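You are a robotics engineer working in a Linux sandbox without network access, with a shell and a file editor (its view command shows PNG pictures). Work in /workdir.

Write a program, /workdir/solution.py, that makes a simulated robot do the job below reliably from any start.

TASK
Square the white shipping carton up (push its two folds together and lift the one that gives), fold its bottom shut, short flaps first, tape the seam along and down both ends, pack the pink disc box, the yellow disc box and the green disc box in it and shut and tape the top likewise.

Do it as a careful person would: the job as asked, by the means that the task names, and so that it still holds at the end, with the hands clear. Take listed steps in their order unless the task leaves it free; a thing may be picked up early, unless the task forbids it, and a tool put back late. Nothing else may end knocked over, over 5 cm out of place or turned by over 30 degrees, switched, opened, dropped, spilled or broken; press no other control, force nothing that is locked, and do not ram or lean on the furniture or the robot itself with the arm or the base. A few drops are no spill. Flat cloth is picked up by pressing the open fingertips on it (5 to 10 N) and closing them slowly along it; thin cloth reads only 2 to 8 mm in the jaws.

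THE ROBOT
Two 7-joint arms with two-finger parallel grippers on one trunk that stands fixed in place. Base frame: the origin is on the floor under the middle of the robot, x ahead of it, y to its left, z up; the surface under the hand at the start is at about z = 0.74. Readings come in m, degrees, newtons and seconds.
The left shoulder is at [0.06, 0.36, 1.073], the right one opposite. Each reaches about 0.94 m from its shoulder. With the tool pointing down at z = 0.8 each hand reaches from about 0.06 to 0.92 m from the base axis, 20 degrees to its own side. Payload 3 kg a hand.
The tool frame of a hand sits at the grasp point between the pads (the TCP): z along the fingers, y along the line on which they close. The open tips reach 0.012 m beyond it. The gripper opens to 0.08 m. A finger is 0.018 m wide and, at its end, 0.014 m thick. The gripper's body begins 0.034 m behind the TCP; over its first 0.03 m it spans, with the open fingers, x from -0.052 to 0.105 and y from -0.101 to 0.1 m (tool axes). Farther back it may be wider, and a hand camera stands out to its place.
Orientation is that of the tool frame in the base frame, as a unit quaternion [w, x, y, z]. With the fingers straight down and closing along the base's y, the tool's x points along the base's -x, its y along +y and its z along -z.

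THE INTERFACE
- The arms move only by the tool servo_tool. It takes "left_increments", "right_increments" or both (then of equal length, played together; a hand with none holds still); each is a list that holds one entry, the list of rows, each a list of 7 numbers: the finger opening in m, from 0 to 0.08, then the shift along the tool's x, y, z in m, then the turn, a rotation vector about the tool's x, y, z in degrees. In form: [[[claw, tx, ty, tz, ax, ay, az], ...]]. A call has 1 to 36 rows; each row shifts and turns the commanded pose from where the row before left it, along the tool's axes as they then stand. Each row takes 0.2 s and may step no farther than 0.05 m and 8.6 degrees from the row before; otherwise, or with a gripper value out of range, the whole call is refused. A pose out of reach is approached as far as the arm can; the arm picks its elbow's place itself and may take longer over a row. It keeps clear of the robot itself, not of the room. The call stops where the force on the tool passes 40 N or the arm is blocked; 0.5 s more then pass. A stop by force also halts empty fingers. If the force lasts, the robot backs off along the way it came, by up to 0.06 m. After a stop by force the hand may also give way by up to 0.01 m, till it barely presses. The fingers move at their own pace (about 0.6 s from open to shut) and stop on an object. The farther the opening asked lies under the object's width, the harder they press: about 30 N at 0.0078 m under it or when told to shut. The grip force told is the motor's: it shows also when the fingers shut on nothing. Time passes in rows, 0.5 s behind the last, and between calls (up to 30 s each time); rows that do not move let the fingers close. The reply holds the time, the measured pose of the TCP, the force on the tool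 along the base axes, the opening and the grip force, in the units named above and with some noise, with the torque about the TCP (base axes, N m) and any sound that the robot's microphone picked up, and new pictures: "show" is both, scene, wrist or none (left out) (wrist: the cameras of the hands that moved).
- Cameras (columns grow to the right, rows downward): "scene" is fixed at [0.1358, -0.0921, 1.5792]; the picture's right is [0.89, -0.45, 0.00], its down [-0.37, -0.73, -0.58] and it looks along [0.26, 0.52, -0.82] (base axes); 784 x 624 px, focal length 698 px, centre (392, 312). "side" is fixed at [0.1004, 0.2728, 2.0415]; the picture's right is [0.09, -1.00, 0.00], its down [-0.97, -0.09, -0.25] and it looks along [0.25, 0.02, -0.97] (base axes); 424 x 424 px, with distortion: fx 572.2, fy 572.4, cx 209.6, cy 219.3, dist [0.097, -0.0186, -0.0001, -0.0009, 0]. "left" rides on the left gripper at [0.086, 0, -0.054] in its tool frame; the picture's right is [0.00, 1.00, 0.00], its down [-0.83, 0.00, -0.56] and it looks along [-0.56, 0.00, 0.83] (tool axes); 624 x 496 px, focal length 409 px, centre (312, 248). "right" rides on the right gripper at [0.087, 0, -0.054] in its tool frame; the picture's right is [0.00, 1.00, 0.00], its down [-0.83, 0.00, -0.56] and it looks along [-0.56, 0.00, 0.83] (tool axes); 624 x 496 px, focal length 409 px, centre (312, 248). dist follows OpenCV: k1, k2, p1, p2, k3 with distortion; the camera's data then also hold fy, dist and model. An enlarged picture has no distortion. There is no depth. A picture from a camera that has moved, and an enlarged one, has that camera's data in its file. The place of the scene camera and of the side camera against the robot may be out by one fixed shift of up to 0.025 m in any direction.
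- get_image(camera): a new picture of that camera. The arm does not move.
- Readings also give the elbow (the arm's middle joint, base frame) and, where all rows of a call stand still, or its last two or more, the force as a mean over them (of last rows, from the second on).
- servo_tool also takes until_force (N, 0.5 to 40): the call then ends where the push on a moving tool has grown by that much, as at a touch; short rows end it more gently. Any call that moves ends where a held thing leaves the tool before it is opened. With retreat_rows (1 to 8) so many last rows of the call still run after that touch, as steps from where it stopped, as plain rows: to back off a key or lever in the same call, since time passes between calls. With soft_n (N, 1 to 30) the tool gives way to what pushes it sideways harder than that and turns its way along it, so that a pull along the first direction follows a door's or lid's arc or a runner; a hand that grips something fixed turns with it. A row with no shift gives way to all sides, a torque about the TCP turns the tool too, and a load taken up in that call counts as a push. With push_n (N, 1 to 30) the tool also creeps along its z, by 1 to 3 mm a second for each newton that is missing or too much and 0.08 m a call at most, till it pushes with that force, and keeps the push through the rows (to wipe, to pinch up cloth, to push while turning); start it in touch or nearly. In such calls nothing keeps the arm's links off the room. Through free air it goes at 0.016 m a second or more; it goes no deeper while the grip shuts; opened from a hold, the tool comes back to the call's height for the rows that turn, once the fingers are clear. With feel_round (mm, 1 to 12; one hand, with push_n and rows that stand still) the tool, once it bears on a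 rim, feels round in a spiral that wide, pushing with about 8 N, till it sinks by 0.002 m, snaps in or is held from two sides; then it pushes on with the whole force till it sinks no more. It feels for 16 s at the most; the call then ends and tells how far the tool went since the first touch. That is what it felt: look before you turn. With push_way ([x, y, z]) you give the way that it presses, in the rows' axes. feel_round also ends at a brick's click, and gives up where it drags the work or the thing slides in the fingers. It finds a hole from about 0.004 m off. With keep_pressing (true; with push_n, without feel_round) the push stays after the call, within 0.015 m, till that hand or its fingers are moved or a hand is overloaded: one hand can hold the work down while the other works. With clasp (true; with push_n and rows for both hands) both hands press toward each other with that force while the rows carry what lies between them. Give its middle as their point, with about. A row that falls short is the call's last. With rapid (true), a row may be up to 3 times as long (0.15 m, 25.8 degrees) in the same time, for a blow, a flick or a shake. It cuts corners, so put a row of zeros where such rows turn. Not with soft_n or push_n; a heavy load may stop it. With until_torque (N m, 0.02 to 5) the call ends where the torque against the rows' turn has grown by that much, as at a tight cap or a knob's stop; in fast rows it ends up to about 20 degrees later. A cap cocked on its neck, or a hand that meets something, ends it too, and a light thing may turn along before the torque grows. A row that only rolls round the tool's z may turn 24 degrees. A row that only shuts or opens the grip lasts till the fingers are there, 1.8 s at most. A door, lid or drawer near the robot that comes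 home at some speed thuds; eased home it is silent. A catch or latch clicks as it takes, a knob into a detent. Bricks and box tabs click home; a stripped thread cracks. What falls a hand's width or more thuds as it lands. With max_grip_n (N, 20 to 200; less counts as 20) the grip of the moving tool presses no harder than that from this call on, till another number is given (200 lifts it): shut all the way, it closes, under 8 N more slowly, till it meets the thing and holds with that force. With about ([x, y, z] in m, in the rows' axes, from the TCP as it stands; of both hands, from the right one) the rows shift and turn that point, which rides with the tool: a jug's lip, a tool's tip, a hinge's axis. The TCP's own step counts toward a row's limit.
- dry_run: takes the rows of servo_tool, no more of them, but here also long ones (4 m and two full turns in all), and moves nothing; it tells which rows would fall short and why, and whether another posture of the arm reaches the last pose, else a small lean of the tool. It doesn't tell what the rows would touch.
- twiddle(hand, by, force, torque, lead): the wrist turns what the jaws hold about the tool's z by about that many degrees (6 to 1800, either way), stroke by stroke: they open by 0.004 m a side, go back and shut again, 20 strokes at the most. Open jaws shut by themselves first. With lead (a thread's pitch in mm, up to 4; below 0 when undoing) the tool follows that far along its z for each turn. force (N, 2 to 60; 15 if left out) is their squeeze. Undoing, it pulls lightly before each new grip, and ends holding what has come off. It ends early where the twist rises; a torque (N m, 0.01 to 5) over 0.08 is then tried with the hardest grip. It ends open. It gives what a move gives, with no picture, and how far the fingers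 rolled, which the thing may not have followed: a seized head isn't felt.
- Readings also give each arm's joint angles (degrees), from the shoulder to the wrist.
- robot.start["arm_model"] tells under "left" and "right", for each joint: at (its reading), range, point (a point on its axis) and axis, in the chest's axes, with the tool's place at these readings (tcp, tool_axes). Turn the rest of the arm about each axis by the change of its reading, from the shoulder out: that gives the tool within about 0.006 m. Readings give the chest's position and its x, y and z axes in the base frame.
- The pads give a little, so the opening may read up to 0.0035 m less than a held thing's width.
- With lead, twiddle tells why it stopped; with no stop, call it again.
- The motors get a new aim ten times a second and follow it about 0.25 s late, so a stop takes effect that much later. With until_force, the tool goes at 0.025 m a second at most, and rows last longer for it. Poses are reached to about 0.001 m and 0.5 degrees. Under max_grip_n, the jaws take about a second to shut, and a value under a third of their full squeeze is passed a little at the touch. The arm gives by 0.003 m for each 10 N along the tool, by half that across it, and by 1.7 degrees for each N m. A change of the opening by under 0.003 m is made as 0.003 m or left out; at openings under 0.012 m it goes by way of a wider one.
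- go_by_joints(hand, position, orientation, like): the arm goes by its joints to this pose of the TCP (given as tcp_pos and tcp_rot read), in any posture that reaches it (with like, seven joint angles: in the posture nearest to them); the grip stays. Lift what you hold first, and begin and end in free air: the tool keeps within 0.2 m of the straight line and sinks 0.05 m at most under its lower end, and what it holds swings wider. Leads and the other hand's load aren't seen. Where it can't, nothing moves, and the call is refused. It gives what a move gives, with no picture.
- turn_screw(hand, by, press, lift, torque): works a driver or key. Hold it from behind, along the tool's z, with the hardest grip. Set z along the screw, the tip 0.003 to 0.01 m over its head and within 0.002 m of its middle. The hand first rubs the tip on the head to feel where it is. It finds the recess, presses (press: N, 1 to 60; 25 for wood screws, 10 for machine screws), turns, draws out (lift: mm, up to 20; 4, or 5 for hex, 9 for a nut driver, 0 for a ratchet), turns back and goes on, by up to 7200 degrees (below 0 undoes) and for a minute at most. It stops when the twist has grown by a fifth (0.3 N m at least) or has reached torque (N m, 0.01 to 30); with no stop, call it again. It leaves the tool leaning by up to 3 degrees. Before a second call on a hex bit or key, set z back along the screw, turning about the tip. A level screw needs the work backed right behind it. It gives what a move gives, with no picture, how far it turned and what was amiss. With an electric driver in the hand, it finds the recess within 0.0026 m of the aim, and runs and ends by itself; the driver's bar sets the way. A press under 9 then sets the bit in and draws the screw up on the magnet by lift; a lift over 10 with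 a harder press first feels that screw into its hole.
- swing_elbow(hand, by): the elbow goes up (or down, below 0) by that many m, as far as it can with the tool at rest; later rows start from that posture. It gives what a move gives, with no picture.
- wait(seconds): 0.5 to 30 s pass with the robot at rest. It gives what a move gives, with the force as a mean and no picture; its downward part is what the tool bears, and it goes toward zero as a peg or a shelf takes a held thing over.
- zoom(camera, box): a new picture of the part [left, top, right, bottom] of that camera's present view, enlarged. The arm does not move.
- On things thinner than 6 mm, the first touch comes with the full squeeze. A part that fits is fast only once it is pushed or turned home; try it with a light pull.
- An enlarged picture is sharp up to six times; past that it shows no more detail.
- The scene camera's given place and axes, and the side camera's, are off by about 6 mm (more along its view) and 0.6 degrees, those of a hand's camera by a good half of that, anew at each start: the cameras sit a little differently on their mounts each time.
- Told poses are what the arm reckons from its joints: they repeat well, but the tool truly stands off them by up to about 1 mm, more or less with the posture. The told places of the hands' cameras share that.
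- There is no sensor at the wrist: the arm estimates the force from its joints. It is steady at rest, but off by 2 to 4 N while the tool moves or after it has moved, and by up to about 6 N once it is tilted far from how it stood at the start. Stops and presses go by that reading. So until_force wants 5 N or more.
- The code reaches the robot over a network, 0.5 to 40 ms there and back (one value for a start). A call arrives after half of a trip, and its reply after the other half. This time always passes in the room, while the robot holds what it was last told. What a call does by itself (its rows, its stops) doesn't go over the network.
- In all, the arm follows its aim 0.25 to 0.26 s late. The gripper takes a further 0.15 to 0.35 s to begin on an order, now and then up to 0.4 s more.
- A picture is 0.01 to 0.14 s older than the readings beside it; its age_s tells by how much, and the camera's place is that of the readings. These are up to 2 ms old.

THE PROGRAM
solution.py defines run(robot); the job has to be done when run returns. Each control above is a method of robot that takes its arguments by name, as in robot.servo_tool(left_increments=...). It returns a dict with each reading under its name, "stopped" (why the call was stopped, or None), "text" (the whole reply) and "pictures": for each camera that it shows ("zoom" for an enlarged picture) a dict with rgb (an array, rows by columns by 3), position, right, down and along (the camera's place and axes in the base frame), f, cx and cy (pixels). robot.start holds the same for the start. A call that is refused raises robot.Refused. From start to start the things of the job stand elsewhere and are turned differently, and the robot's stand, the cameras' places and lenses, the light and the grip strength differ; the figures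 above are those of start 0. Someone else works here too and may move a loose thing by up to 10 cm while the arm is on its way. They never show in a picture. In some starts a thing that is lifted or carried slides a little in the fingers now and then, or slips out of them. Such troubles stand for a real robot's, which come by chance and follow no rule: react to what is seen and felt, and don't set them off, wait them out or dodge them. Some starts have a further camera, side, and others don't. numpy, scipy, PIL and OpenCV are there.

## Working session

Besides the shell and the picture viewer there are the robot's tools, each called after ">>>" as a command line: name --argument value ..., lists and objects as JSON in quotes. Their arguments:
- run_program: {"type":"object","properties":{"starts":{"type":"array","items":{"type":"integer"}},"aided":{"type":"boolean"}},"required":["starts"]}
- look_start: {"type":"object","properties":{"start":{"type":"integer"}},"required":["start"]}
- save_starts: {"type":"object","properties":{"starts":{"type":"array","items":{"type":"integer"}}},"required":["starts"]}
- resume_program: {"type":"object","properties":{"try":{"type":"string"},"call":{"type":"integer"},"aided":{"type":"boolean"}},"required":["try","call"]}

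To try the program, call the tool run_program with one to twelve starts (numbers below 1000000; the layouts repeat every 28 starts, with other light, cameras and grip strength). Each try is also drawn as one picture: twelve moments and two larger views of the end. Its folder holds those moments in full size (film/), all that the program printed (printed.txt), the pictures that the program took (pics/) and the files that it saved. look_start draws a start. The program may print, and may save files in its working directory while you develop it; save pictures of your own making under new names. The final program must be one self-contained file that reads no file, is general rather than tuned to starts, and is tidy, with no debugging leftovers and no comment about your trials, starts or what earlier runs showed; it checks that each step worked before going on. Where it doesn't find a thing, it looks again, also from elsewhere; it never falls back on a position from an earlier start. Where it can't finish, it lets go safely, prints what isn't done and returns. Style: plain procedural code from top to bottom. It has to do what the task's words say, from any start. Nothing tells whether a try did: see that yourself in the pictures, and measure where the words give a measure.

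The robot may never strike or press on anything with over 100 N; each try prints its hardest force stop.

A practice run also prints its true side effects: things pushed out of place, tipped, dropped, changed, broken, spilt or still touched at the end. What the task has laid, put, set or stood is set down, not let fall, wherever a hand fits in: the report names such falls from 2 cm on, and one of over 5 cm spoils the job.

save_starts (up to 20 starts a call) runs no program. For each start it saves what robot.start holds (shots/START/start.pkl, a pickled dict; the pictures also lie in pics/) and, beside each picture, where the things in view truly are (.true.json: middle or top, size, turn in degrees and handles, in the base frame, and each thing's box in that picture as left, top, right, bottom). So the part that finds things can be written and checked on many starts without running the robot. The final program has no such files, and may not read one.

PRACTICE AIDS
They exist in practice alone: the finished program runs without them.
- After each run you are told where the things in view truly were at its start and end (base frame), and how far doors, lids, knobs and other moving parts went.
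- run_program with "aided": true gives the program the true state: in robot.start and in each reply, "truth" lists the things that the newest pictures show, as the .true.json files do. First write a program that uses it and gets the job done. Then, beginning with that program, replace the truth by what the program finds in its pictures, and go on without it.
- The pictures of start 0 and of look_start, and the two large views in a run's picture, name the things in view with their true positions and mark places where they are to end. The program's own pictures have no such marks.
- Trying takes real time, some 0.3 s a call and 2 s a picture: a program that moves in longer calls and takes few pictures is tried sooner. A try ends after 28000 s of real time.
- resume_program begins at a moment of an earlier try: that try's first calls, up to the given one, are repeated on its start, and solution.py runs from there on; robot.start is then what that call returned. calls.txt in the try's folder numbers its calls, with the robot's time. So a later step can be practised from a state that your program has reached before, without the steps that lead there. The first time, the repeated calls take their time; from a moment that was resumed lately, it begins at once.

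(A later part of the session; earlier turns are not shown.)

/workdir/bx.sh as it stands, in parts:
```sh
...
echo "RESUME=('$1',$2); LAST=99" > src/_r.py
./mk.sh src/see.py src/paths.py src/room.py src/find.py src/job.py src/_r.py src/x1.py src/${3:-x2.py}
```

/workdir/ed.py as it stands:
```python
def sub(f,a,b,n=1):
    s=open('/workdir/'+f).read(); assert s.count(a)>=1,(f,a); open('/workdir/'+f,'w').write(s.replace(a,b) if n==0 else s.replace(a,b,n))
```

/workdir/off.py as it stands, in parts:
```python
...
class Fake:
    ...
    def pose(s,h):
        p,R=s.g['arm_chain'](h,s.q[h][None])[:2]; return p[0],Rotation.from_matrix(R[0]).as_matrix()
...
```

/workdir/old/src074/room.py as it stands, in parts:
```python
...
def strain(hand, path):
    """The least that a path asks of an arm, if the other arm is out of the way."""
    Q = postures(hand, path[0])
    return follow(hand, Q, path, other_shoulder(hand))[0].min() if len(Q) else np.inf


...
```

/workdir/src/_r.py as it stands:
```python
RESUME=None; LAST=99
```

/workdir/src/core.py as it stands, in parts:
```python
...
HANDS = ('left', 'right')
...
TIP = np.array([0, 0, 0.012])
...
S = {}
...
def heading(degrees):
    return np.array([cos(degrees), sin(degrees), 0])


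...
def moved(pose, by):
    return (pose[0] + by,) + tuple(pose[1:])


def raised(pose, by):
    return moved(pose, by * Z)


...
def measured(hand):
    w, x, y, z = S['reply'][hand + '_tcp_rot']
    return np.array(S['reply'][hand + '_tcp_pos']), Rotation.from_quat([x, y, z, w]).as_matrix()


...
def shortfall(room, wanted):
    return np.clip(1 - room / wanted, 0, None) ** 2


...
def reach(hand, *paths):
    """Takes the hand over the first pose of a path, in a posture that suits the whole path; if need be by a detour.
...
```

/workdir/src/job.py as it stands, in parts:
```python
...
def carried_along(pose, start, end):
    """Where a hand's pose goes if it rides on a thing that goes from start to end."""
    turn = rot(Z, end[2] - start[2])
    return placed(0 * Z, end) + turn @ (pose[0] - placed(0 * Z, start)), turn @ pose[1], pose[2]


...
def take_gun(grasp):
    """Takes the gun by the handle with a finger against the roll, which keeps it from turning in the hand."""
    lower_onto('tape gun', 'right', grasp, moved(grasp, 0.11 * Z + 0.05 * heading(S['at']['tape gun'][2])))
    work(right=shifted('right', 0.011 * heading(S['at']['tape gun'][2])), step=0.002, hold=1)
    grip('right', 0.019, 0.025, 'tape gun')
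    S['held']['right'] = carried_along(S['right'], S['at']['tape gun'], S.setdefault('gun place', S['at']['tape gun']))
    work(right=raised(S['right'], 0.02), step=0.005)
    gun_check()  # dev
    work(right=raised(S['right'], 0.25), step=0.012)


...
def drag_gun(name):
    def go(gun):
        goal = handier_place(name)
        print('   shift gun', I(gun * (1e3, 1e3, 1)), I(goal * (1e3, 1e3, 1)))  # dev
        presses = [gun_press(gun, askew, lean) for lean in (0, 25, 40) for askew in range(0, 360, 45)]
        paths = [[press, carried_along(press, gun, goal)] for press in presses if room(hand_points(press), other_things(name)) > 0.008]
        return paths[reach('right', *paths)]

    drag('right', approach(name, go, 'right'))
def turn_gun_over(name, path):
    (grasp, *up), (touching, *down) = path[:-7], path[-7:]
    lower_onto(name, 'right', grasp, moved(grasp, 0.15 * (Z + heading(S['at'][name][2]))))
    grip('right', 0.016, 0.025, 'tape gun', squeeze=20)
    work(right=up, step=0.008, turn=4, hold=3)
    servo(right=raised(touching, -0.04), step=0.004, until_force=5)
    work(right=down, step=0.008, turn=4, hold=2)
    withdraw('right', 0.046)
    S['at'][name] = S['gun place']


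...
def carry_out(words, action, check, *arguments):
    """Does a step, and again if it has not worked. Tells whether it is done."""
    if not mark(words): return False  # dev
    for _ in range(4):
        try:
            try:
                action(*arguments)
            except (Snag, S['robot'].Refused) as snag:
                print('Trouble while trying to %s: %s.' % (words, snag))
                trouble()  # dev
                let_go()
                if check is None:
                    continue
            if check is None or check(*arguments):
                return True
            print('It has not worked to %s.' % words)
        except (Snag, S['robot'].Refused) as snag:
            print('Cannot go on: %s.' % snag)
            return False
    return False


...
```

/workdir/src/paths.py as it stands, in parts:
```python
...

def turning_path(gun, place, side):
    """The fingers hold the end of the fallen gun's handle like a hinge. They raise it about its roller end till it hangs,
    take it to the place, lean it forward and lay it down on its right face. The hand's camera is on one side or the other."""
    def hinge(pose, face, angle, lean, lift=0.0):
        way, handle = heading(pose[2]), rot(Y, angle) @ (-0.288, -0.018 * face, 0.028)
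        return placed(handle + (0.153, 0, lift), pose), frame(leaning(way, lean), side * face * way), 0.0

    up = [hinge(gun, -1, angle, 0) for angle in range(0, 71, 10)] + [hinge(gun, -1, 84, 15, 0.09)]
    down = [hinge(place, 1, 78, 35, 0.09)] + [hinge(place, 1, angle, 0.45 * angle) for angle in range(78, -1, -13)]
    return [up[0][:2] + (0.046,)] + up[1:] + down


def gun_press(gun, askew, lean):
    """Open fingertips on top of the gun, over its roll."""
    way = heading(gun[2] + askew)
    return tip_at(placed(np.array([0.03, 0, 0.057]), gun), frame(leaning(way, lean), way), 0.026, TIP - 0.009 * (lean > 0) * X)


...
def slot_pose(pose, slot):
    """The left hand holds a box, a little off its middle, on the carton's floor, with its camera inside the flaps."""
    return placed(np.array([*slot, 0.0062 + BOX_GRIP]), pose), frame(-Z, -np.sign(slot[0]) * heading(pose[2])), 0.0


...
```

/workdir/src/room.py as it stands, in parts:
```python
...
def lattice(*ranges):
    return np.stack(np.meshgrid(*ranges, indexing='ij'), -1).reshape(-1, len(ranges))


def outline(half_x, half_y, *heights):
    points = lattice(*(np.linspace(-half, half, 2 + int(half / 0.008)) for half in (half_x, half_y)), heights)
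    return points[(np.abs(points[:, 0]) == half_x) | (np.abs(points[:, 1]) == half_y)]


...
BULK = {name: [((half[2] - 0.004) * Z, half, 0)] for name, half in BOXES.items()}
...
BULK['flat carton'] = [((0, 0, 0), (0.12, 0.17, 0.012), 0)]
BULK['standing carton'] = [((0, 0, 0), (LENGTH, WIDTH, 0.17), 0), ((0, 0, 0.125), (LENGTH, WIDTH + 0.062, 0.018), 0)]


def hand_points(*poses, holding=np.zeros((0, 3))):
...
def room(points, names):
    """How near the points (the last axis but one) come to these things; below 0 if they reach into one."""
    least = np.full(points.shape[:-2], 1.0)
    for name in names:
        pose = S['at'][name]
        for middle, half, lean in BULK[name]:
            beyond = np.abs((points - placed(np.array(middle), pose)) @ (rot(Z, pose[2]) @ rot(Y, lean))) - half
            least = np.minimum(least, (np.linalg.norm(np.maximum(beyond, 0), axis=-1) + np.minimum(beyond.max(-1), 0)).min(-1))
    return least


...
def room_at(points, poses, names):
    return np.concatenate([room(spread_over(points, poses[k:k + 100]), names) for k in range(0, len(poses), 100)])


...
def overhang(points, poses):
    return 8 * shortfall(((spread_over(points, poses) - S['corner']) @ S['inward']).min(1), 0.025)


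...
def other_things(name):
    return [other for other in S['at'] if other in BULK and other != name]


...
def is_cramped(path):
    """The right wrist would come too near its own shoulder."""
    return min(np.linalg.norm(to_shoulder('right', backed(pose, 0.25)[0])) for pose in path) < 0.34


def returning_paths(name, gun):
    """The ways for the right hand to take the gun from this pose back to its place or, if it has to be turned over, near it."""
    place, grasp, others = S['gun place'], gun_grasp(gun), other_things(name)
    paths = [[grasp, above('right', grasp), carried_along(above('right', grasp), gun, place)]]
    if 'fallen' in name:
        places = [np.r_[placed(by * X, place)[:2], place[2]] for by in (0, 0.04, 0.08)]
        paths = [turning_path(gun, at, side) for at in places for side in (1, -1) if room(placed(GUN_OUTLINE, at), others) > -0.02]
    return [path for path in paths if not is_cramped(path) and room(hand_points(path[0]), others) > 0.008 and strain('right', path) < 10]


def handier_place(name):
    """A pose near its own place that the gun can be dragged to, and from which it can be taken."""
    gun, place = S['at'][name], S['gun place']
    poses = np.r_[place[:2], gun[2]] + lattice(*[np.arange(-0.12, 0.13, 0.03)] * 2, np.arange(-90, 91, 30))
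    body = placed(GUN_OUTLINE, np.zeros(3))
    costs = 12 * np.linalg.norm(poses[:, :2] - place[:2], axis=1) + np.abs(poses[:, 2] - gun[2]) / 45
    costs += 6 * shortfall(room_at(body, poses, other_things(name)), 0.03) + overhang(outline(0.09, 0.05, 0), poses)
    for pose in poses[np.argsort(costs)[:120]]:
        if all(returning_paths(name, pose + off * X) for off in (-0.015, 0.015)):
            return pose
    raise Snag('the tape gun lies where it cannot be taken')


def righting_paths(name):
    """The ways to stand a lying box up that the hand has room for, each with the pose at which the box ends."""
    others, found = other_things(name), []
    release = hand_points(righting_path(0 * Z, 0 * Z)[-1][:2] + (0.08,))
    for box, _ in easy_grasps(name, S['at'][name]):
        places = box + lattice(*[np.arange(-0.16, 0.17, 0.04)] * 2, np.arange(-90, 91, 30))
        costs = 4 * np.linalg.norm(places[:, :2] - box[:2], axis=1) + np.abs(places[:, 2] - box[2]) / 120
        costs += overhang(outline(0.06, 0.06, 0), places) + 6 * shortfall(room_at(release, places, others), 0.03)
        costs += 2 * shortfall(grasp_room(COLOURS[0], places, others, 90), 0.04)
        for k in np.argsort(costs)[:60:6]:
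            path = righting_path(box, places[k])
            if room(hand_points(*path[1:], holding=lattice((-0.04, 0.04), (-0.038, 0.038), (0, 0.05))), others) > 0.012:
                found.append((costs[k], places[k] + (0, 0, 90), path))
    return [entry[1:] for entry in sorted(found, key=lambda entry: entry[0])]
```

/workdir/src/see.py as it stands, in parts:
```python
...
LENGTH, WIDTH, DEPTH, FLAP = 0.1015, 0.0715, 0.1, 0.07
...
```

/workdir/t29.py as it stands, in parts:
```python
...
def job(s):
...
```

```bash
cd /workdir && cat src/see.py
```

```text
# ---------------------------------------------------------------- pictures

WOOD = np.array([0.14, 0.23])
# Each paint: the middle of its log(red / green) and log(green / blue), and how far they stray.
PAINTS = {'wood': (0.14, 0.23, 0.06, 0.09), 'white': (-0.01, -0.02, 0.07, 0.08), 'pink': (0.27, 0.01, 0.09, 0.09),
          'yellow': (0.11, 0.5, 0.08, 0.12), 'green': (-0.26, 0.2, 0.11, 0.08), 'orange': (0.38, 0.64, 0.13, 0.22),
          'red': (0.85, 0.05, 0.35, 0.16)}


def prepare(camera, picture):
    """A view: the camera's data, and the picture as two hues and a lightness.
    A camera's colour cast is the one under which its first picture shows the most white together with the most wood."""
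    logs = np.log(cv2.GaussianBlur(picture['rgb'].astype(np.float32), (0, 0), 0.7) + 8)
    tone = np.dstack([logs[..., 0] - logs[..., 1], logs[..., 1] - logs[..., 2], logs.mean(2) - np.percentile(logs.mean(2), 70)])
    if camera not in S['casts']:
        hues, bins = tone[tone[..., 2] > -0.4][:, :2], np.linspace(-0.255, 0.255, 52)
        white, wood = (cv2.GaussianBlur(np.histogram2d(*(hues - paint).T, bins)[0], (0, 0), 2) for paint in (0, WOOD))
        S['casts'][camera] = np.array(np.unravel_index((wood * np.sqrt(white)).argmax(), wood.shape)) * 0.01 - 0.25
    tone[..., :2] -= S['casts'][camera]
    if camera in HANDS:
        tone[378:] = np.nan
    told = np.array(picture['position']), np.column_stack([picture[k] for k in ('right', 'down', 'along')])
    return mounted(dict(camera=camera, told=told, f=picture['f'], centre=np.array([picture['cx'], picture['cy']]) - 0.5,
                        tone=tone), S['mounts'])


def mounted(view, mounts):
    """The view as it truly stands, given how far each hand's camera is shifted and turned on its mount."""
    mount = mounts[HANDS.index(view['camera'])] if view['camera'] in HANDS else np.zeros(6)
    origin, axes = view['told']
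    return dict(view, origin=origin + axes @ mount[:3], axes=axes @ Rotation.from_rotvec(mount[3:], degrees=True).as_matrix())


def project(view, points):
    seen = (points - view['origin']) @ view['axes']
    return view['centre'] + view['f'] * seen[..., :2] / np.maximum(seen[..., 2:], 1e-3)


def lookup(image, pixels):
    """The image's values at the pixels, nan outside it."""
    flat = pixels.reshape(-1, 2).astype(np.float32)
    padded = np.pad(flat, ((0, -len(flat) % 1024), (0, 0))).reshape(-1, 1024, 2)
    values = cv2.remap(image, padded, None, cv2.INTER_LINEAR, borderValue=(np.nan,) * 3)
    return values.reshape(padded.size // 2, -1)[:len(flat)].reshape(pixels.shape[:-1] + image.shape[2:])


def likeness(tone, paint):
    a, b, da, db = PAINTS[paint]
    return 1 / (1 + (((tone[..., 0] - a) / da) ** 2 + ((tone[..., 1] - b) / db) ** 2) ** 2)


def find_table(views):
    """The table's near corner at the wall and its direction, from the larger patches of wood in view. None if there is too little."""
    x, y = np.meshgrid(np.arange(0.1, 1.15, 0.005), np.arange(-0.8, 0.8, 0.005), indexing='ij')
    cells = np.dstack([x, y, np.full_like(x, TABLE)])
    tones = [lookup(view['tone'], project(view, cells)) for view in views]
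    wood = np.any([(likeness(tone, 'wood') > 0.4) & (tone[..., 2] > -0.8) for tone in tones], 0)
    wood = cv2.morphologyEx(np.uint8(wood), cv2.MORPH_OPEN, np.ones((9, 9)))
    patches = cv2.connectedComponents(cv2.dilate(wood, np.ones((15, 15))))[1] * wood
    cells = cells[np.bincount(patches.ravel())[patches] * wood > 900]
    if len(cells) < 2000:
        return None
    found = []
    for yaw in np.arange(-60, 60.1, 0.5):
        ahead, left = cells @ heading(yaw), cells @ heading(yaw + 90)
        near, far_left = np.percentile(ahead, 0.3), np.percentile(left, 99.7)
        snug = np.exp((near - ahead) / 0.03).sum() + np.exp((left - far_left) / 0.03).sum()
        found.append((snug * (near > 0 and far_left > S['left'][0] @ heading(yaw + 90)), *(near * heading(yaw) + far_left * heading(yaw + 90))[:2], yaw))
    return np.array(max(found)[1:])


# ---------------------------------------------------------------- shapes: painted flat faces, in a thing's own axes

LENGTH, WIDTH, DEPTH, FLAP = 0.1015, 0.0715, 0.1, 0.07
BOX, LYING_BOX = np.array([0.038, 0.016, 0.038]), np.array([0.038, 0.038, 0.016])
HUB, MIRROR = np.array([0.0375, 0.0095, 0.0525]), np.array([1, -1, 1])
COLOURS = ('pink', 'yellow', 'green')
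BOXES = {form + colour: half for colour in COLOURS for form, half in (('', BOX), ('fallen ', LYING_BOX))}


def panel(paint, middle, a, b):
    return paint, middle + np.array([a + b, b - a, -a - b, a - b])


def block(paint, middle, half):
    x, y, z = np.diag(half)
    return [panel(paint, middle + c, a, b) for c, a, b in ((z, x, y), (x, y, z), (-x, y, z), (y, x, z), (-y, x, z))]


def disc(paint, middle, radius):
    return paint, middle + radius * np.array([heading(a) for a in range(0, 360, 20)])


def box_shape(name):
    return lambda: block(name.split()[-1], BOXES[name][2] * Z, BOXES[name])


def gun_shape():
    """The handle, the tape roll and its hub. The gun's x points from the handle to the roller."""
    return block('red', np.array([-0.087, -0.018, 0.0285]), (0.065, 0.0095, 0.016)) + [
        disc('orange', HUB, 0.0545), disc('red', HUB + 0.001 * Z, 0.037)]


def fallen_gun_shape():
    """The gun on its other face, with its grey side plate on top."""
    plate = [(0.143, 0.047), (0.138, 0.056), (-0.043, 0.031), (-0.039, -0.023), (0.064, -0.023)]
    return block('red', np.array([-0.097, 0.018, 0.021]), (0.055, 0.0095, 0.016)) + [
        ('white', np.array([(x, y, 0.058) for x, y in plate])),
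        disc('orange', HUB * MIRROR, 0.0545), disc('red', HUB * MIRROR + 0.001 * Z, 0.037)]


def leaflet_shape():
    up = 0.1485 * (cos(63) * X + sin(63) * Z)
    return [panel('white', up, up, 0.21 * Y)]


def table_shape():
    """The table's top, from its near corner at the wall."""
    return [panel('wood', np.array([0.75, -0.75, 0]), 0.75 * X, 0.75 * Y)]


def flat_shape():
    """The flat carton's upper layer: the short wall on the left, the long one on the right, and their flaps."""
    return [panel('white', np.array([x, y, z]), deep * X, (half - 0.003 * (x != 0)) * Y)
            for y, z, half in ((0.1003, 0.0086, 0.07), (-0.07, 0.0115, 0.1003))
            for x, deep in ((-0.085, 0.035), (0, 0.05), (0.085, 0.035))]


def carton_shape(lying, shut):
    """The opened carton, standing or lying with its mouth toward -x, its other end shut or not.
    Its pose goes on with its skew and with how far the mouth's flaps are folded in: the short ones, then the long ones."""
    def shape(skew, *angles):
        if lying:
            mouth, long, wide = -X, rot(X, -skew) @ Z, Y
            rim = LENGTH * long[2] * Z + DEPTH / 2 * mouth
        else:
            mouth, long, wide = Z, X, heading(90 - skew)
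            rim = (DEPTH + (0.001 if shut else FLAP)) * Z
        faces = [panel('white', rim - DEPTH * mouth, LENGTH * long, WIDTH * wide)] * shut
        walls = [(k * LENGTH * long, WIDTH * wide, 0.0035) for k in (1, -1)] + [(k * WIDTH * wide, LENGTH * long, 0) for k in (1, -1)]
        for (out, side, drop), angle in zip(walls, angles):
            inward, narrow = -unit(out - unit(side) * (out @ unit(side))), side - 0.0042 * unit(side)
            flap = FLAP / 2 * (cos(angle) * mouth + sin(angle) * inward)
            faces += [panel('white', rim + out - (DEPTH + drop) / 2 * mouth, (DEPTH - drop) / 2 * mouth, side),
                      panel('white', rim + out - drop * mouth + flap, flap, narrow)]
            faces += [panel('white', rim + out - (DEPTH + FLAP / 2) * mouth, FLAP / 2 * mouth, narrow)] * (not shut)
        return faces
    return shape


def placed(points, pose):
    """Points of a thing in the base frame; its pose is x, y and its turn."""
    return points @ rot(Z, pose[2]).T + (pose[0], pose[1], TABLE)


def faces_at(shape, pose):
    return [(paint, placed(corners, pose)) for paint, corners in shape(*pose[3:])]


def hidden(view, points, faces):
    rays, covered = points - view['origin'], np.zeros(len(points), bool)
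    for _, corners in faces:
        sides = np.roll(corners, -1, 0) - corners
        normal = np.cross(sides[0], sides[1])
        share = (corners[0] - view['origin']) @ normal / (rays @ normal + 1e-15)
        inward = np.cross(normal, sides)
        covered |= (share < 0.999) & ((view['origin'] + share[:, None] * rays) @ inward.T > (corners * inward).sum(1)).all(1)
    return covered


# ---------------------------------------------------------------- fitting shapes to views

def edge_marks(faces):
    """Marks along all edges: the two corners that each lies between, how far along, and its face."""
    marks, first = [], 0
    for k, (_, corners) in enumerate(faces):
        for i, side in enumerate(np.roll(corners, -1, 0) - corners):
            count = int(np.ceil(np.linalg.norm(side) / 0.009))
            marks += [(first + i, first + (i + 1) % len(corners), (j + 0.5) / count, k) for j in range(count)]
        first += len(corners)
    return [np.array(column) for column in zip(*marks)]


def mark_points(faces, marks):
    corners = np.vstack([corners for _, corners in faces])
    sides = corners[marks[1]] - corners[marks[0]]
    return corners[marks[0]] + marks[2][:, None] * sides, sides


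def match_edges(view, faces, marks, reach):
    """For the marks in view: their numbers, their outward normals, the best edge within so many pixels, and how clear it is."""
    points, sides = mark_points(faces, marks)
    inner = np.array([corners.mean(0) for _, corners in faces])[marks[3]] - points
    inner = points + 0.003 * inner / np.linalg.norm(inner, axis=1, keepdims=True)
    pixels = project(view, points)
    tangents = project(view, points + 0.01 * sides) - pixels
    tangents /= np.linalg.norm(tangents, axis=1, keepdims=True) + 1e-9
    normals = tangents[:, ::-1] * (1, -1)
    normals *= np.where(((pixels - project(view, inner)) * normals).sum(1, keepdims=True) < 0, -1, 1)
    steps = np.arange(-reach - 4, reach + 3)
    lines = pixels[:, None] + steps[:, None] * normals[:, None]
    tone = np.mean([lookup(view['tone'], lines + k * tangents[:, None]) for k in (-1.5, 0, 1.5)], 0)
    seen = np.flatnonzero(~np.isnan(tone).any((1, 2)) & ~hidden(view, inner, faces))
    tone = tone[seen]
    slope = np.linalg.norm((tone[:, 4:] - tone[:, 2:-2]) * (1.3, 1.3, 1), axis=2)
    before, here, after = slope[:, :-2], slope[:, 1:-1], slope[:, 2:]
    paints = np.array([paint for paint, _ in faces])[marks[3][seen]]
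    painted = np.zeros(here.shape)
    for paint in set(paints):
        painted[paints == paint] = likeness(tone[paints == paint, 1:2 * reach + 2], paint)
    clear = here ** 2 / (here ** 2 + 0.08 ** 2) * (0.2 + 0.8 * painted) * (here >= before) * (here >= after)
    best = (np.arange(len(seen)), (clear * np.exp(-(steps[4:-2] / (reach + 1)) ** 2)).argmax(1))
    shift = best[1] - reach + np.clip((after - before)[best] / (2 * (2 * here - before - after)[best] + 1e-6), -0.5, 0.5)
    return seen, normals[seen], pixels[seen] + shift[:, None] * normals[seen], clear[best]


def agreement(views, shape, pose, reach=2):
    """A score for how well the shape's edges in view lie on edges, and the share of them that do."""
    faces = faces_at(shape, pose)
    clear = np.concatenate([match_edges(view, faces, edge_marks(faces), reach)[3] for view in views])
    return (clear - 0.35).sum(), clear.sum() / max(len(clear), 30)


def pull_onto_edges(state, spread, prior, sights, reaches):
    """Changes the state till shapes' edges lie on those in the views. sights(state) lists views, each with a shape's faces.
    The state is taken to be within the spread of the prior, or of where it stands if there is none."""
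    marks = [edge_marks(faces) for _, faces in sights(state)]
    for reach in reaches:
        matches = [match_edges(view, faces, mark, reach) for (view, faces), mark in zip(sights(state), marks)]
        weights = np.concatenate([match[3] for match in matches]) / 8

        def misses(at):
            return np.concatenate([((project(view, mark_points(faces, mark)[0][seen]) - pixels) * normals).sum(1)
                                   for (view, faces), mark, (seen, normals, pixels, _) in zip(sights(at), marks, matches)])

        miss, change = misses(state), np.zeros(len(state))
        J = np.column_stack([(misses(state + step / 50) - miss) * 50 for step in np.diag(spread)])
        for width in (reach, reach * 0.7, reach * 0.5, reach * 0.4):
            weighted = J.T * weights / (1 + ((miss + J @ change) / width) ** 2) ** 2
            change = -np.linalg.solve(weighted @ J + np.eye(len(state)), weighted @ miss + np.nan_to_num((state - prior) / spread))
        state = state + change * spread
    return state


def refine(views, shape, pose, reaches=(14, 9, 6, 4, 3)):
    spread = np.array([0.02, 0.02, 10, 2, 4, 4, 4, 4][:len(pose)])
    return pull_onto_edges(np.array(pose, float), spread, np.r_[[np.nan] * 3, pose[3:]],
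                           lambda at: [(view, faces) for faces in [faces_at(shape, at)] for view in views], reaches)


def calibrate(views, things):
    """Finds the mounts of the hands' cameras under which all views agree on the things, each a shape and its pose."""
    def sights(state):
        shapes = [faces_at(shape, pose) for (shape, _), pose in zip(things, state[12:].reshape(-1, 3))]
        return [(view, faces) for view in [mounted(view, state[:12].reshape(2, 6)) for view in views] for faces in shapes]

    state = np.concatenate([*S['mounts'], *(pose for _, pose in things)])
    spread = np.array(([0.002] * 3 + [0.22] * 3) * 2 + [0.02, 0.02, 10] * len(things))
    state = pull_onto_edges(state, spread, np.r_[np.zeros(12), state[12:] * np.nan], sights, (10, 8, 6, 4, 3, 3))
    S['mounts'] = state[:12].reshape(2, 6)
    return state[12:].reshape(-1, 3)


def spots_on(faces):
    return [(paint, corners.mean(0) + share * (corner - corners.mean(0)))
            for paint, corners in faces for corner in corners[::len(corners) // 4] for share in (0.45, 0.85)]


def search(views, spots, places, turns, count=5):
    """The places and turns, well apart, at which a thing's spots (paint, point) show their paints best."""
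    scores = np.zeros((len(turns), len(places)))
    for view, paint in [(view, paint) for view in views for paint in {paint for paint, _ in spots}]:
        shows = cv2.GaussianBlur(likeness(view['tone'], paint) * (view['tone'][..., 2] > -1.5), (0, 0), 1.5) - 0.3
        points = np.array([point for name, point in spots if name == paint])
        for k, turn in enumerate(turns):
            scores[k] += np.nansum(lookup(shows, project(view, places[:, None] + points @ rot(Z, turn).T)), 1)
    poses = []
    for _ in range(count):
        k, i = np.unravel_index(scores.argmax(), scores.shape)
        poses.append([*places[i, :2], turns[k]])
        scores[np.ix_(np.abs(wrap(turns - turns[k])) < 25, np.linalg.norm(places - places[i], axis=1) < 0.035)] = -np.inf
    return poses


def best_fit(views, shape, poses):
    """The best of the poses once refined, after nudges that get it off any wrong edges."""
    def best(tries):
        return max((refine(views, shape, at) for at in tries), key=lambda at: agreement(views, shape, at))

    pose = best(poses)
    nudges = [np.r_[0.014 * heading(pose[2] + a)[:2], 0] for a in (0, 90, 180, 270)] + [(0, 0, a) for a in (-9, 0, 9)]
    return best([np.r_[pose[:3] + nudge, pose[3:]] for nudge in nudges])


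def fit_flaps(views, shape, pose, flaps):
    """Tries each of these flaps at all its angles."""
    for k in flaps:
        tries = [np.r_[pose[:k], angle, pose[k + 1:]] for angle in np.r_[pose[k], -80:91:6]]
        pose = max(tries, key=lambda at: agreement(views, shape, at, 3)[0] - 3 * (at[k] != pose[k]))
    return refine(views, shape, pose, (6, 4, 3))


def table_places(step, near=0.0, far=0.62):
    a, b = np.meshgrid(np.arange(near, far, step), np.arange(0, 1.0, step))
    return S['corner'] + a.reshape(-1, 1) * S['inward'] - b.reshape(-1, 1) * np.cross(Z, S['inward'])


def wood_at(xs, ys):
    return [('wood', np.array([x, y, 0])) for x in xs for y in ys]


SHAPES = {name: box_shape(name) for name in BOXES}
SHAPES.update({'tape gun': gun_shape, 'fallen tape gun': fallen_gun_shape, 'leaflet': leaflet_shape, 'flat carton': flat_shape,
               'lying sleeve': carton_shape(True, False), 'standing sleeve': carton_shape(False, False),
               'lying carton': carton_shape(True, True), 'standing carton': carton_shape(False, True)})
THINGS = COLOURS + ('tape gun', 'leaflet', 'flat carton')
SPOTS = {name: spots_on(SHAPES[name]()) for name in BOXES}
SPOTS['leaflet'] = [('white', np.array([z / 2, y, z])) for z in (0.015, 0.06) for y in np.linspace(-0.19, 0.19, 7)] \
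    + wood_at([-0.02], np.linspace(-0.2, 0.2, 7)) + wood_at([0.01], [-0.235, 0.235])
SPOTS['flat carton'] = spots_on(flat_shape()) + 2 * wood_at([-0.14, 0.14], [-0.15, -0.05, 0.05, 0.15]) \
    + 2 * wood_at([-0.1, 0, 0.1], [-0.19, 0.19])
SPOTS['tape gun'] = spots_on(gun_shape()[::6]) + [('orange', HUB + 0.046 * heading(a)) for a in range(0, 360, 45)]
SPOTS['fallen tape gun'] = spots_on(fallen_gun_shape()[:6:5]) \
    + [('orange', HUB * MIRROR + 0.046 * heading(a)) for a in range(-140, -30, 20)]


def spot(name, guess, views):
    """The pose at which the views show a thing best, its score and the share of its edges that they show there.
    The opened carton, being as white as the leaflet, is only looked for near the guess."""
    shape, places, turns = SHAPES[name], table_places(0.013), np.arange(0, 180 if name in BOXES else 360, 10)
    if name == 'leaflet':
        places, turns = table_places(0.013, 0.3, 0.65), azimuth(S['inward']) + np.arange(-30, 31, 5)
    if name in SPOTS:
        poses = search(views, SPOTS[name], places, turns, 6)
    else:
        places = places[(np.linalg.norm(places[:, :2] - guess[:2], axis=1) < 0.14) & (room(places[:, None], ['leaflet']) > 0.07)]
        poses = search(views, spots_on(shape(*guess[3:])), places, guess[2] + np.arange(-40, 41, 10), 6)
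        poses = [np.r_[pose, guess[3:]] for pose in poses]
    pose = best_fit(views, shape, poses + [guess] * (guess is not None))
    return (pose,) + agreement(views, shape, pose)
```

```bash
cd /workdir && mkdir -p old && cp -r src old/src104 && cat > /tmp/e.py <<'EOF'
from ed import sub
sub('src/room.py', """BULK['standing carton'] = [((0, 0, 0), (LENGTH, WIDTH, 0.17), 0), ((0, 0, 0.125), (LENGTH, WIDTH + 0.062, 0.018), 0)]
""", """BULK['standing sleeve'] = [((0, 0, 0), (LENGTH, WIDTH, 0.215), 0)]
BULK['standing carton'] = [((0, 0, 0), (LENGTH, WIDTH, 0.17), 0)]
SPREAD_FLAPS = (0, 0, 0.125), (LENGTH, WIDTH + 0.062, 0.018), 0
""")
sub('src/room.py', "        for middle, half, lean in BULK[name]:\n            beyond", "        for middle, half, lean in BULK[name] + [SPREAD_FLAPS] * int(min(pose[6:], default=0) < -20):\n            beyond")
sub('src/room.py', """    return [path for path in paths if not is_cramped(path) and room(hand_points(path[0]), others) > 0.008 and strain('right', path) < 10]
""", """    return [path for path in paths if room(hand_points(gun_peek(name, gun, path[0]), *path), others) > 0.008
            and not is_cramped(path) and strain('right', path) < 10]
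""")
sub('src/room.py', """    costs += 6 * shortfall(room_at(body, poses, other_things(name)), 0.03) + overhang(outline(0.09, 0.05, 0), poses)
""", """    costs += sum(3 * shortfall(room_at(body, gun + share * (poses - gun), other_things(name)), 0.03) for share in (0.3, 0.6, 1))
    costs += overhang(outline(0.09, 0.05, 0), poses)
""")
sub('src/paths.py', '''def turning_path(''', '''def gun_peek(name, gun, grasp):
    """The pose near a grasp from which the hand sees most of the gun."""
    up, ahead = (0.15, 0.15) if 'fallen' in name else (0.11, 0.05)
    return moved(grasp, up * Z + ahead * heading(gun[2]))


def turning_path(''')
sub('src/paths.py', "0.026, TIP - 0.009 * (lean > 0) * X)", "0.026, TIP - 0.009 * np.sign(lean) * X)")
sub('src/paths.py', "The left hand holds a box, a little", "The hand holds a box, a little")
sub('src/job.py', "grasp, moved(grasp, 0.11 * Z + 0.05 * heading(S['at']['tape gun'][2])))", "grasp, gun_peek('tape gun', S['at']['tape gun'], grasp))")
sub('src/job.py', "grasp, moved(grasp, 0.15 * (Z + heading(S['at'][name][2]))))", "grasp, gun_peek(name, S['at'][name], grasp))")
sub('src/job.py', """        presses = [gun_press(gun, askew, lean) for lean in (0, 25, 40) for askew in range(0, 360, 45)]
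        paths = [[press, carried_along(press, gun, goal)] for press in presses if room(hand_points(press), other_things(name)) > 0.008]
        return paths[reach('right', *paths)]
""", """        paths = dragging_paths(name, goal)
        return paths[reach('right', *paths)]
""")
sub('src/room.py', '''def righting_paths(name):''', '''def dragging_paths(name, goal):
    """The ways for the right hand to drag the gun to a goal, those with the most room and the least lean first."""
    gun, found = S['at'][name], []
    for lean, askew in lattice((0, 25, -25, 40), np.arange(0, 360, 15)):
        press = gun_press(gun, askew, lean)
        path = [press, carried_along(press, gun, goal)]
        gap = room(hand_points(*path, *(raised(pose, by) for pose in path for by in (0.05, 0.1))), other_things(name))
        if gap > 0.008 and (askew % 45 == 0 or gap < 0.03):
            found.append((abs(lean) / 25 + 3 * shortfall(gap, 0.03), path))
    return [path for _, path in sorted(found, key=lambda entry: entry[0])][:24]


def righting_paths(name):''')
EOF
python3 /tmp/e.py && cat t29.py && grep -n "" runs/104_start109/calls.txt | sed -n 150,180p | cut -c1-150
```

```text
from t5 import *
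import geo; G=geo.g
L=pickle.load(open('v/layouts.pkl','rb'))
def job(s):
    f=fresh(s); S.update(L[s]); S['at']=dict(L[s]['at']); S['offline']=1; A=S['at']; del A['flat carton']; rng=np.random.default_rng(s); S['lead']='left'
    home=S['gun place']=A.pop('tape gun'); o='%d %s:'%(s,I(home*(1e3,1e3,1))); t=time.time()
    for n in ('fallen tape gun','fallen tape gun','fallen tape gun','tape gun'):
        A[n]=home+rng.normal(0,1,3)*(.07,.06,80)+(0,0,180*rng.integers(2))
        try: o+=' ok' if returning_paths(n,A[n]) else ' drag(%s)'%I((handier_place(n)-np.r_[home[:2],A[n][2]])*(1e3,1e3,1))
        except Snag: o+=' NONE'
        del A[n]
    return o+' %.0fs'%(time.time()-t)
if __name__=='__main__':
    with Pool(2) as P: print('\n'.join(P.map(job,range(28))))
150:150 433.4 s servo_tool
151:151 433.4 s get_image
152:152 433.5 s get_image
153:153 435.9 s get_image
154:154 435.9 s get_image
155:155 443.1 s go_by_joints
156:156 444.4 s servo_tool
157:157 446.7 s servo_tool
158:158 447.4 s servo_tool
159:159 447.4 s get_image
160:160 448.7 s servo_tool
161:161 449.7 s servo_tool
162:162 453.0 s servo_tool
163:163 455.3 s servo_tool
164:164 455.4 s get_image
165:165 457.2 s servo_tool
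166:166 459.5 s servo_tool
167:167 461.5 s servo_tool
168:168 463.4 s servo_tool
169:169 464.8 s servo_tool
170:170 464.8 s get_image
171:171 469.5 s servo_tool
172:172 472.9 s servo_tool
173:173 472.9 s get_image
174:174 474.5 s wait
175:175 476.2 s servo_tool
176:176 477.9 s servo_tool
177:177 479.7 s servo_tool
178:178 482.2 s servo_tool
179:179 483.0 s servo_tool
180:180 483.9 s servo_tool
```

```bash
cd /workdir && cat b.sh bx.sh fin.sh src/x1.py; cat t27.py; sed -n 180,200p runs/104_start109/calls.txt
```

```text
#!/bin/bash
# b.sh [folder step] [last]: builds solution.py, for a fresh or a resumed run
if [ -n "$2" ]; then echo "RESUME=('$1',$2); LAST=${3:-99}" > src/_r.py; grep "^== $2 " runs/$1/log.txt; else echo "RESUME=None; LAST=${1:-99}" > src/_r.py; fi
./mk.sh src/see.py src/paths.py src/room.py src/find.py src/job.py src/_r.py src/x1.py
#!/bin/bash
# bx.sh folder step file: a resumed experiment
echo "RESUME=('$1',$2); LAST=99" > src/_r.py
./mk.sh src/see.py src/paths.py src/room.py src/find.py src/job.py src/_r.py src/x1.py src/${3:-x2.py}
#!/bin/bash
# builds the final, self-contained solution.py
cat src/head.py src/core.py src/see.py src/paths.py src/room.py src/find.py src/job.py | grep -v '  # dev$' > solution.py; python3 -m py_compile solution.py && cp solution.py v/final.py


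def RESUMING(robot, to_do):
    S['k'] = -1
    if RESUME:
        folder, first = RESUME
        S.update(pickle.load(open('/workdir/runs/%s/state%02d.pkl' % (folder, first), 'rb'))); take_reply(robot.start)
        for h in HANDS:
            if np.linalg.norm(measured(h)[0] - S[h][0]) > 0.005: sync(h)
        del to_do[:first]; S['k'] = first - 1
    S['robot'] = Spy(robot)
def CRASHED():
    import traceback; print('SNAG', traceback.format_exc())
_begin = begin
def begin(robot):
    if RESUME:
        s0 = pickle.load(open('/workdir/shots/0/start.pkl', 'rb'))
        for k in ('arm_model', 'chest position'): robot.start.setdefault(k, s0[k])
    _begin(robot)
from t5 import *
import geo; G=geo.g
f=fresh(70); st=pickle.load(open('runs/096_start70/state04.pkl','rb')); S.update(st); S['offline']=1; S['robot']=f
f.q['left']=np.array([5,-30,0,129,3,79,-56.]); f.q['right']=np.array([6,-18,32,115,10,77,-14.]); f.cmd={}
take_reply(f.reply() if hasattr(f,'reply') else f.wait(seconds=1))
for h in HANDS: sync(h)
pose=carton(); print(I(pose*np.r_[1e3,1e3,np.ones(6)]),S['lead'])
far, near = (short_flap_path(pose, False, end, 105) for end in (1, -1))
for nm,(left,right) in (('farL',(far,near)),('nearL',(near,far))):
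  for ahead,distance in ((0,.32),(.1,.32),(0,.22)):
    l, r = [above('left', left[0])] * 2 + left[::5], [above('right', right[0])] + right[::5]
    r.insert(0, apart(moved(r[0], ahead * heading(S['work'][2])), l[0], distance))
    P=plan('left', l, other_shoulder('left')); print(nm,ahead,distance,'left',[round(p[0],1) for p in P],'strain R',strain('right',r))
    for rank,track,_ in P[:4]:
        Q=postures('right',r[0]); c,tr=follow('right',Q,r,arm_balls('left',track)); W=plan('right',r,other_arm('right'),arm_balls('left',track))
        print('    ',I(track[0]),'right cost %.1f'%c.min(),len(W))
  rank,track,_=P[0]; c,tr=follow('right',Q,r,arm_balls('left',track)); why('left',track); why('right',tr[c.argmin()],arm_balls('left',track))
180 483.9 s servo_tool
181 487.5 s servo_tool
182 489.7 s servo_tool
183 490.6 s servo_tool
184 490.6 s get_image
185 490.7 s get_image
186 494.7 s servo_tool
187 497.7 s servo_tool
188 497.8 s get_image
189 502.7 s go_by_joints
190 504.7 s servo_tool
191 504.7 s get_image
192 507.3 s servo_tool
193 508.3 s servo_tool
194 509.2 s servo_tool
195 509.2 s get_image
196 510.3 s servo_tool
197 510.3 s get_image
198 511.9 s wait
199 513.8 s servo_tool
200 515.5 s servo_tool
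```

```bash
cd /workdir && cat src/x2.py && cat > src/x2.py <<'EOF'
_R = RESUMING
def RESUMING(robot, to_do):
    global LAST
    _R(robot, to_do); S['gun place'] = S['at']['tape gun']; LAST = RESUME[1] + 1
    for h in HANDS: S[h] = measured(h) + (0.08,)
EOF
./bx.sh 104_start109 6
```

```text
def run(robot):
    begin(robot); RESUMING(robot, list(STEPS))
    for h in HANDS: sync(h); S[h] = S[h][:2] + (min(jaws(h), 0.08),)
    S['held'] = {}; S['gun place'] = S['at']['tape gun']
    try: print(carry_out('gun', return_gun, None))
    except Exception: CRASHED(); trouble()
```

>>> resume_program --try "104_start109" --call 185 --aided true

```text
start 109: the program ran to its end; ended at 926 s after 199 calls; force stops 0; side effects: none; picture: runs/105_start109/film.png
truly, at the start (base frame, m): white shipping carton middle [0.755, -0.305, 0.741], turned -120.0 degrees; disc box middle [0.811, -0.024, 0.778], turned 73.0 degrees; white shipping carton inside top [0.717, -0.282, 0.813], turned -120.0 degrees; disc box middle [0.766, -0.11, 0.778], turned 147.0 degrees; disc box middle [0.906, -0.153, 0.778], turned -31.0 degrees; white shipping carton right bottom flap middle [0.599, -0.411, 0.744], turned to -0.0 degrees (shut 90.0, open 0.0); white shipping carton back bottom flap middle [0.611, -0.383, 0.75], turned to 0.0 degrees (shut 90.0, open 0.0); red tape gun middle [0.435, -0.573, 0.769], turned -38.0 degrees; white shipping carton right wall middle [0.67, -0.452, 0.744], turned to 2.0 degrees (shut 90.0, open 0.0); white shipping carton back wall middle [0.685, -0.426, 0.75], turned to 178.0 degrees (shut 90.0, open 0.0); white shipping carton front bottom flap middle [0.681, -0.262, 0.741], turned to 0.0 degrees (shut 90.0, open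 0.0); white shipping carton right top flap middle [0.741, -0.493, 0.744], turned to -0.0 degrees (shut 90.0, open 0.0); white shipping carton back top flap middle [0.759, -0.469, 0.75], turned to 0.0 degrees (shut 90.0, open 0.0); white shipping carton left bottom flap middle [0.7, -0.238, 0.747], turned to 0.0 degrees (shut 90.0, open 0.0); white shipping carton left wall middle [0.77, -0.279, 0.747], turned to 2.0 degrees (shut 90.0, open 0.0); white shipping carton front top flap middle [0.829, -0.348, 0.741], turned to 0.0 degrees (shut 90.0, open 0.0)
truly, at the end (base frame, m): white shipping carton middle [0.638, -0.217, 0.86], turned 174.0 degrees; disc box middle [0.811, -0.024, 0.778], turned 73.0 degrees; white shipping carton inside top [0.63, -0.288, 0.905], turned 174.0 degrees; disc box middle [0.766, -0.11, 0.778], turned 147.0 degrees; disc box middle [0.867, -0.193, 0.778], turned -31.0 degrees; white shipping carton front bottom flap middle [0.634, -0.252, 0.91], turned to 90.2 degrees (shut 90.0, open 0.0); white shipping carton back bottom flap middle [0.62, -0.323, 0.91], turned to 90.0 degrees (shut 90.0, open 0.0); white shipping carton right bottom flap middle [0.561, -0.282, 0.907], turned to 89.9 degrees (shut 90.0, open 0.0); white shipping carton back wall middle [0.616, -0.358, 0.86], turned to 92.7 degrees (shut 90.0, open 0.0); white shipping carton right wall middle [0.526, -0.277, 0.86], turned to 87.3 degrees (shut 90.0, open 0.0); white shipping carton left bottom flap middle [0.693, -0.294, 0.907], turned to 89.9 degrees (shut 90.0, open 0.0); white shipping carton left wall middle [0.728, -0.299, 0.86], turned to 87.3 degrees (shut 90.0, open 0.0)
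truly, parts that move: white shipping carton right bottom flap turns from 90 (shut) to 0 (open) degrees: -0 at the start, -0 to 105.9 on the way, 89.9 at the end; white shipping carton back bottom flap turns from 90 (shut) to 0 (open) degrees: 0 at the start, -1.9 to 90.3 on the way, 90 at the end; white shipping carton right wall turns from 90 (shut) to 0 (open) degrees: 2 at the start, 2 to 131 on the way, 87.3 at the end; white shipping carton back wall turns from 90 (shut) to 0 (open) degrees: 178 at the start, 49 to 178 on the way, 92.7 at the end; white shipping carton front bottom flap turns from 90 (shut) to 0 (open) degrees: 0 at the start, -1.5 to 90.3 on the way, 90.2 at the end; white shipping carton right top flap turns from 90 (shut) to 0 (open) degrees: -0 at the start, -0 to 1.2 on the way, 1 at the end; white shipping carton back top flap turns from 90 (shut) to 0 (open) degrees: 0 at the start, -0.3 to 2.9 on the way, 1.5 at the end; white shipping carton left bottom flap turns from 90 (shut) to 0 (open) degrees: 0 at the start, 0 to 109 on the way, 89.9 at the end
```

```bash
cd /workdir && cut -c1-300 runs/105_start109/log.txt
```

```text
== 6 tape the bottom t=491 call=152 g=20 cpu=0
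  see falltapegun 702,-414,350 q0.69 
   shift gun 702,-414,350 466,-631,350
  again falltapegun 705,-414,350 q0.74 err 2,1,1
  see falltapegun 470,-625,345 q0.77 
  again falltapegun 468,-628,349 q0.87 err 2,1,0
  see falltapegun 467,-627,349 q0.69 
  again falltapegun 467,-628,349 q0.89 err 1,1,0
  again falltapegun 468,-628,347 q0.83 err 2,1,-2
  see tapegun 499,-626,321 q0.83 err 1,0,0
  again tapegun 499,-625,321 q0.96 err 1,1,0
  again tapegun 500,-625,321 q0.91 err 2,1,0
   gun: tcp in gun axes [-33.4 -16.1  32.1] tilt 0 yaw off -0.4 grip 40.9 told [-28.  -18.5  52. ]
[down] t=640.9 | R p=401,-566,773 e=0,0,0 F=-2,-1,-3 g=21.8
  see tapegun 437,-572,320 q0.58 err 0,2,-1
  again stanslee 627,-286,-10,3,89,86,55,50 q0.69 err 3,3,0
  again tapegun 438,-572,320 q0.91 err 1,2,-1
   gun: tcp in gun axes [-33.  -17.3  32.6] tilt 0 yaw off -0.0 grip 41.0 told [-28.  -18.5  52. ]
     !! t=679.8 heard: thud, thud
     !! t=679.8 stopped in row 8 (right hand): the held thing left the tool; the commanded pose is now the measured one
SNAG Trouble while trying to tape the bottom: a move was stopped: stopped in row 8 (right hand): the held thing left the tool; the commanded pose is now the measured one.
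   <snag> rbf=90 bbf=86 fbf=87 lbf=90 lw=87 | C 639,-218,860 yaw 170 tilt 90
[snag] t=679.8 | L p=548,-277,929 e=0,-1,7 F=0,-1,6 q=46,49,12,70,-30,50,60 | R p=490,-544,1070 e=0,0,0 F=-2,1,-4 g=0.0 q=-36,4,4,113,21,93,14
  see stanslee 621,-287,-10,2,88,83,53,52 q0.65 err -1,1,0
     truth  bbf=53 fbf=53 rbf=89 rw=88 lbf=89 | C 637,-218,860 yaw 170 tilt 90
     tape [0.0, 0.0]
SNAG It has not worked to tape the bottom.
  see tapegun 477,-530,324 q0.92 err 1,1,0
  again tapegun 476,-530,324 q0.96 err 0,1,0
  again tapegun 477,-529,323 q0.91 err 1,2,-1
   gun: tcp in gun axes [-33.5 -16.7  32.1] tilt 0 yaw off 0.1 grip 41.3 told [-28.  -18.5  52. ]
[down] t=735.4 | R p=404,-568,772 e=-1,1,0 F=-3,0,-5 g=21.8
  see tapegun 440,-573,320 q0.57 err 0,3,0
  again stanslee 625,-286,-10,3,89,87,55,50 q0.69 err 3,2,0
  again tapegun 441,-575,319 q0.91 err 1,1,-1
   gun: tcp in gun axes [-32.8 -16.9  32.9] tilt 0 yaw off -0.6 grip 40.5 told [-28.  -18.5  52. ]
     !! t=870.4 heard: snap
    119,40:-2 119,40:-2 118,40:-2 116,40:0 114,40:1 113,40:2 111,40:3R 111,25:3R 111,8:4R 94,16:-5 94,14:2R 78,12:3R 55,12:3R 30,12:4R 0,13:0R 30,12:4RR 60,12:5R 94,12:1RR 121,2:-1 119,8:-1 119,8:-1 118,8:-1 116,8:-3 114,8:-4 113,8:-4R 113,25:-3 111,25:-5R 111,40:-5R 112,40:-2 112,40:-3 112,40:-1 11
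[down] t=895.7 | R p=406,-570,772 e=0,0,0 F=-2,1,-5 g=21.8
  see stanslee 626,-286,-6,3,88,82,70,69 q0.55 err -1,1,0
     truth  fbf=90 bbf=90 rbf=90 rw=87 lbf=90 | C 638,-217,860 yaw 174 tilt 90
     tape [1.0, 1.0]
     tape [1.0, 1.0]
     tape [1.0]
== 7 put the tape gun back t=914 call=344 g=47 cpu=23
FAILED lay the carton down
```

View /workdir/runs/105_start109/film.png

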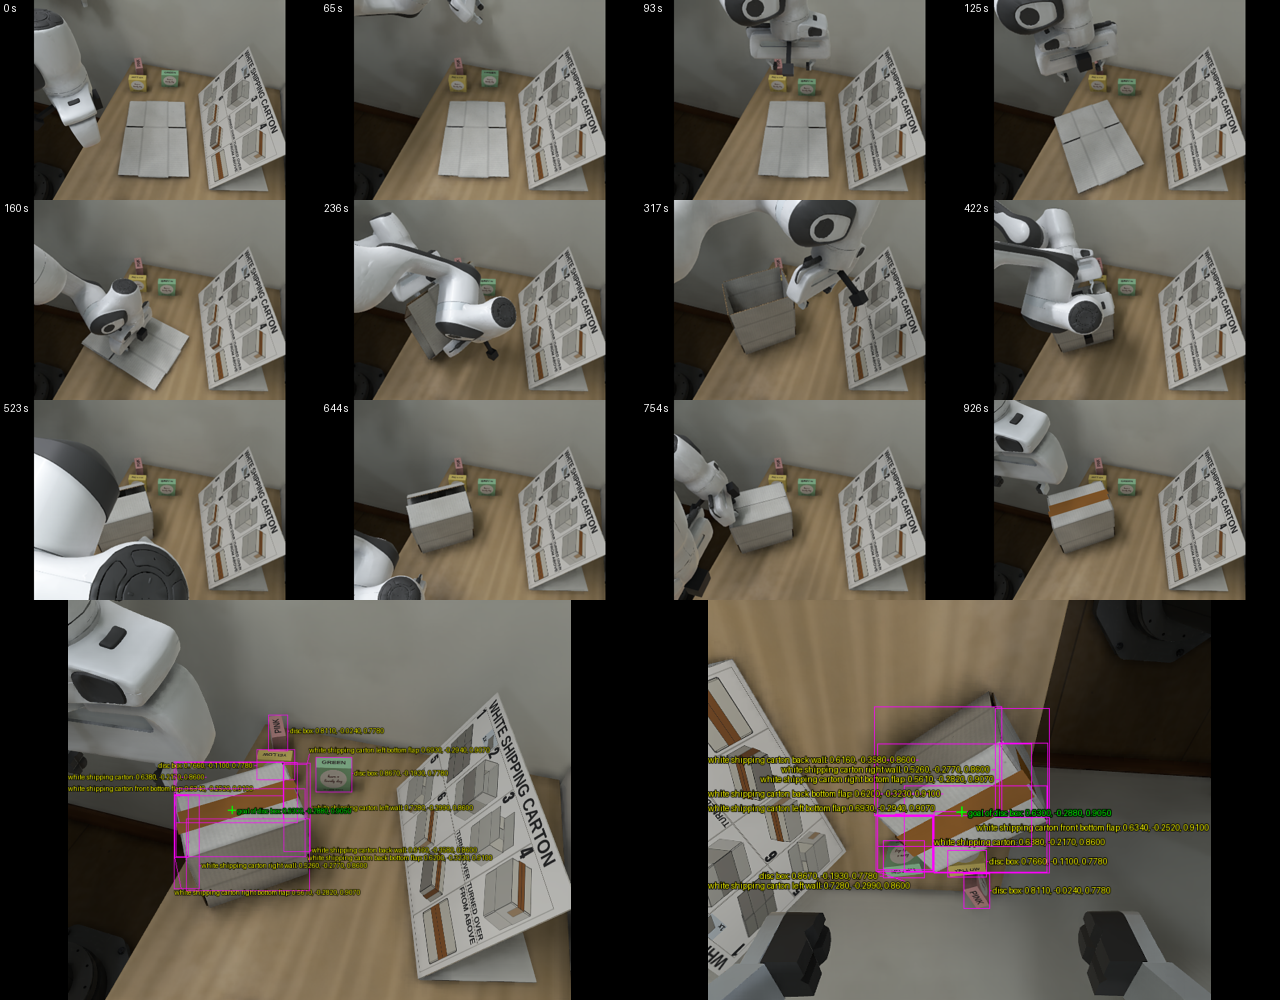

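```bash
cd /workdir && python3 - <<'EOF'
from ed import sub
sub('src/job.py', "    for _ in range(4):\n        try:\n            try:", "    for _ in range(5):\n        try:\n            try:")
EOF
./b.sh
```

```text
(no output)
```

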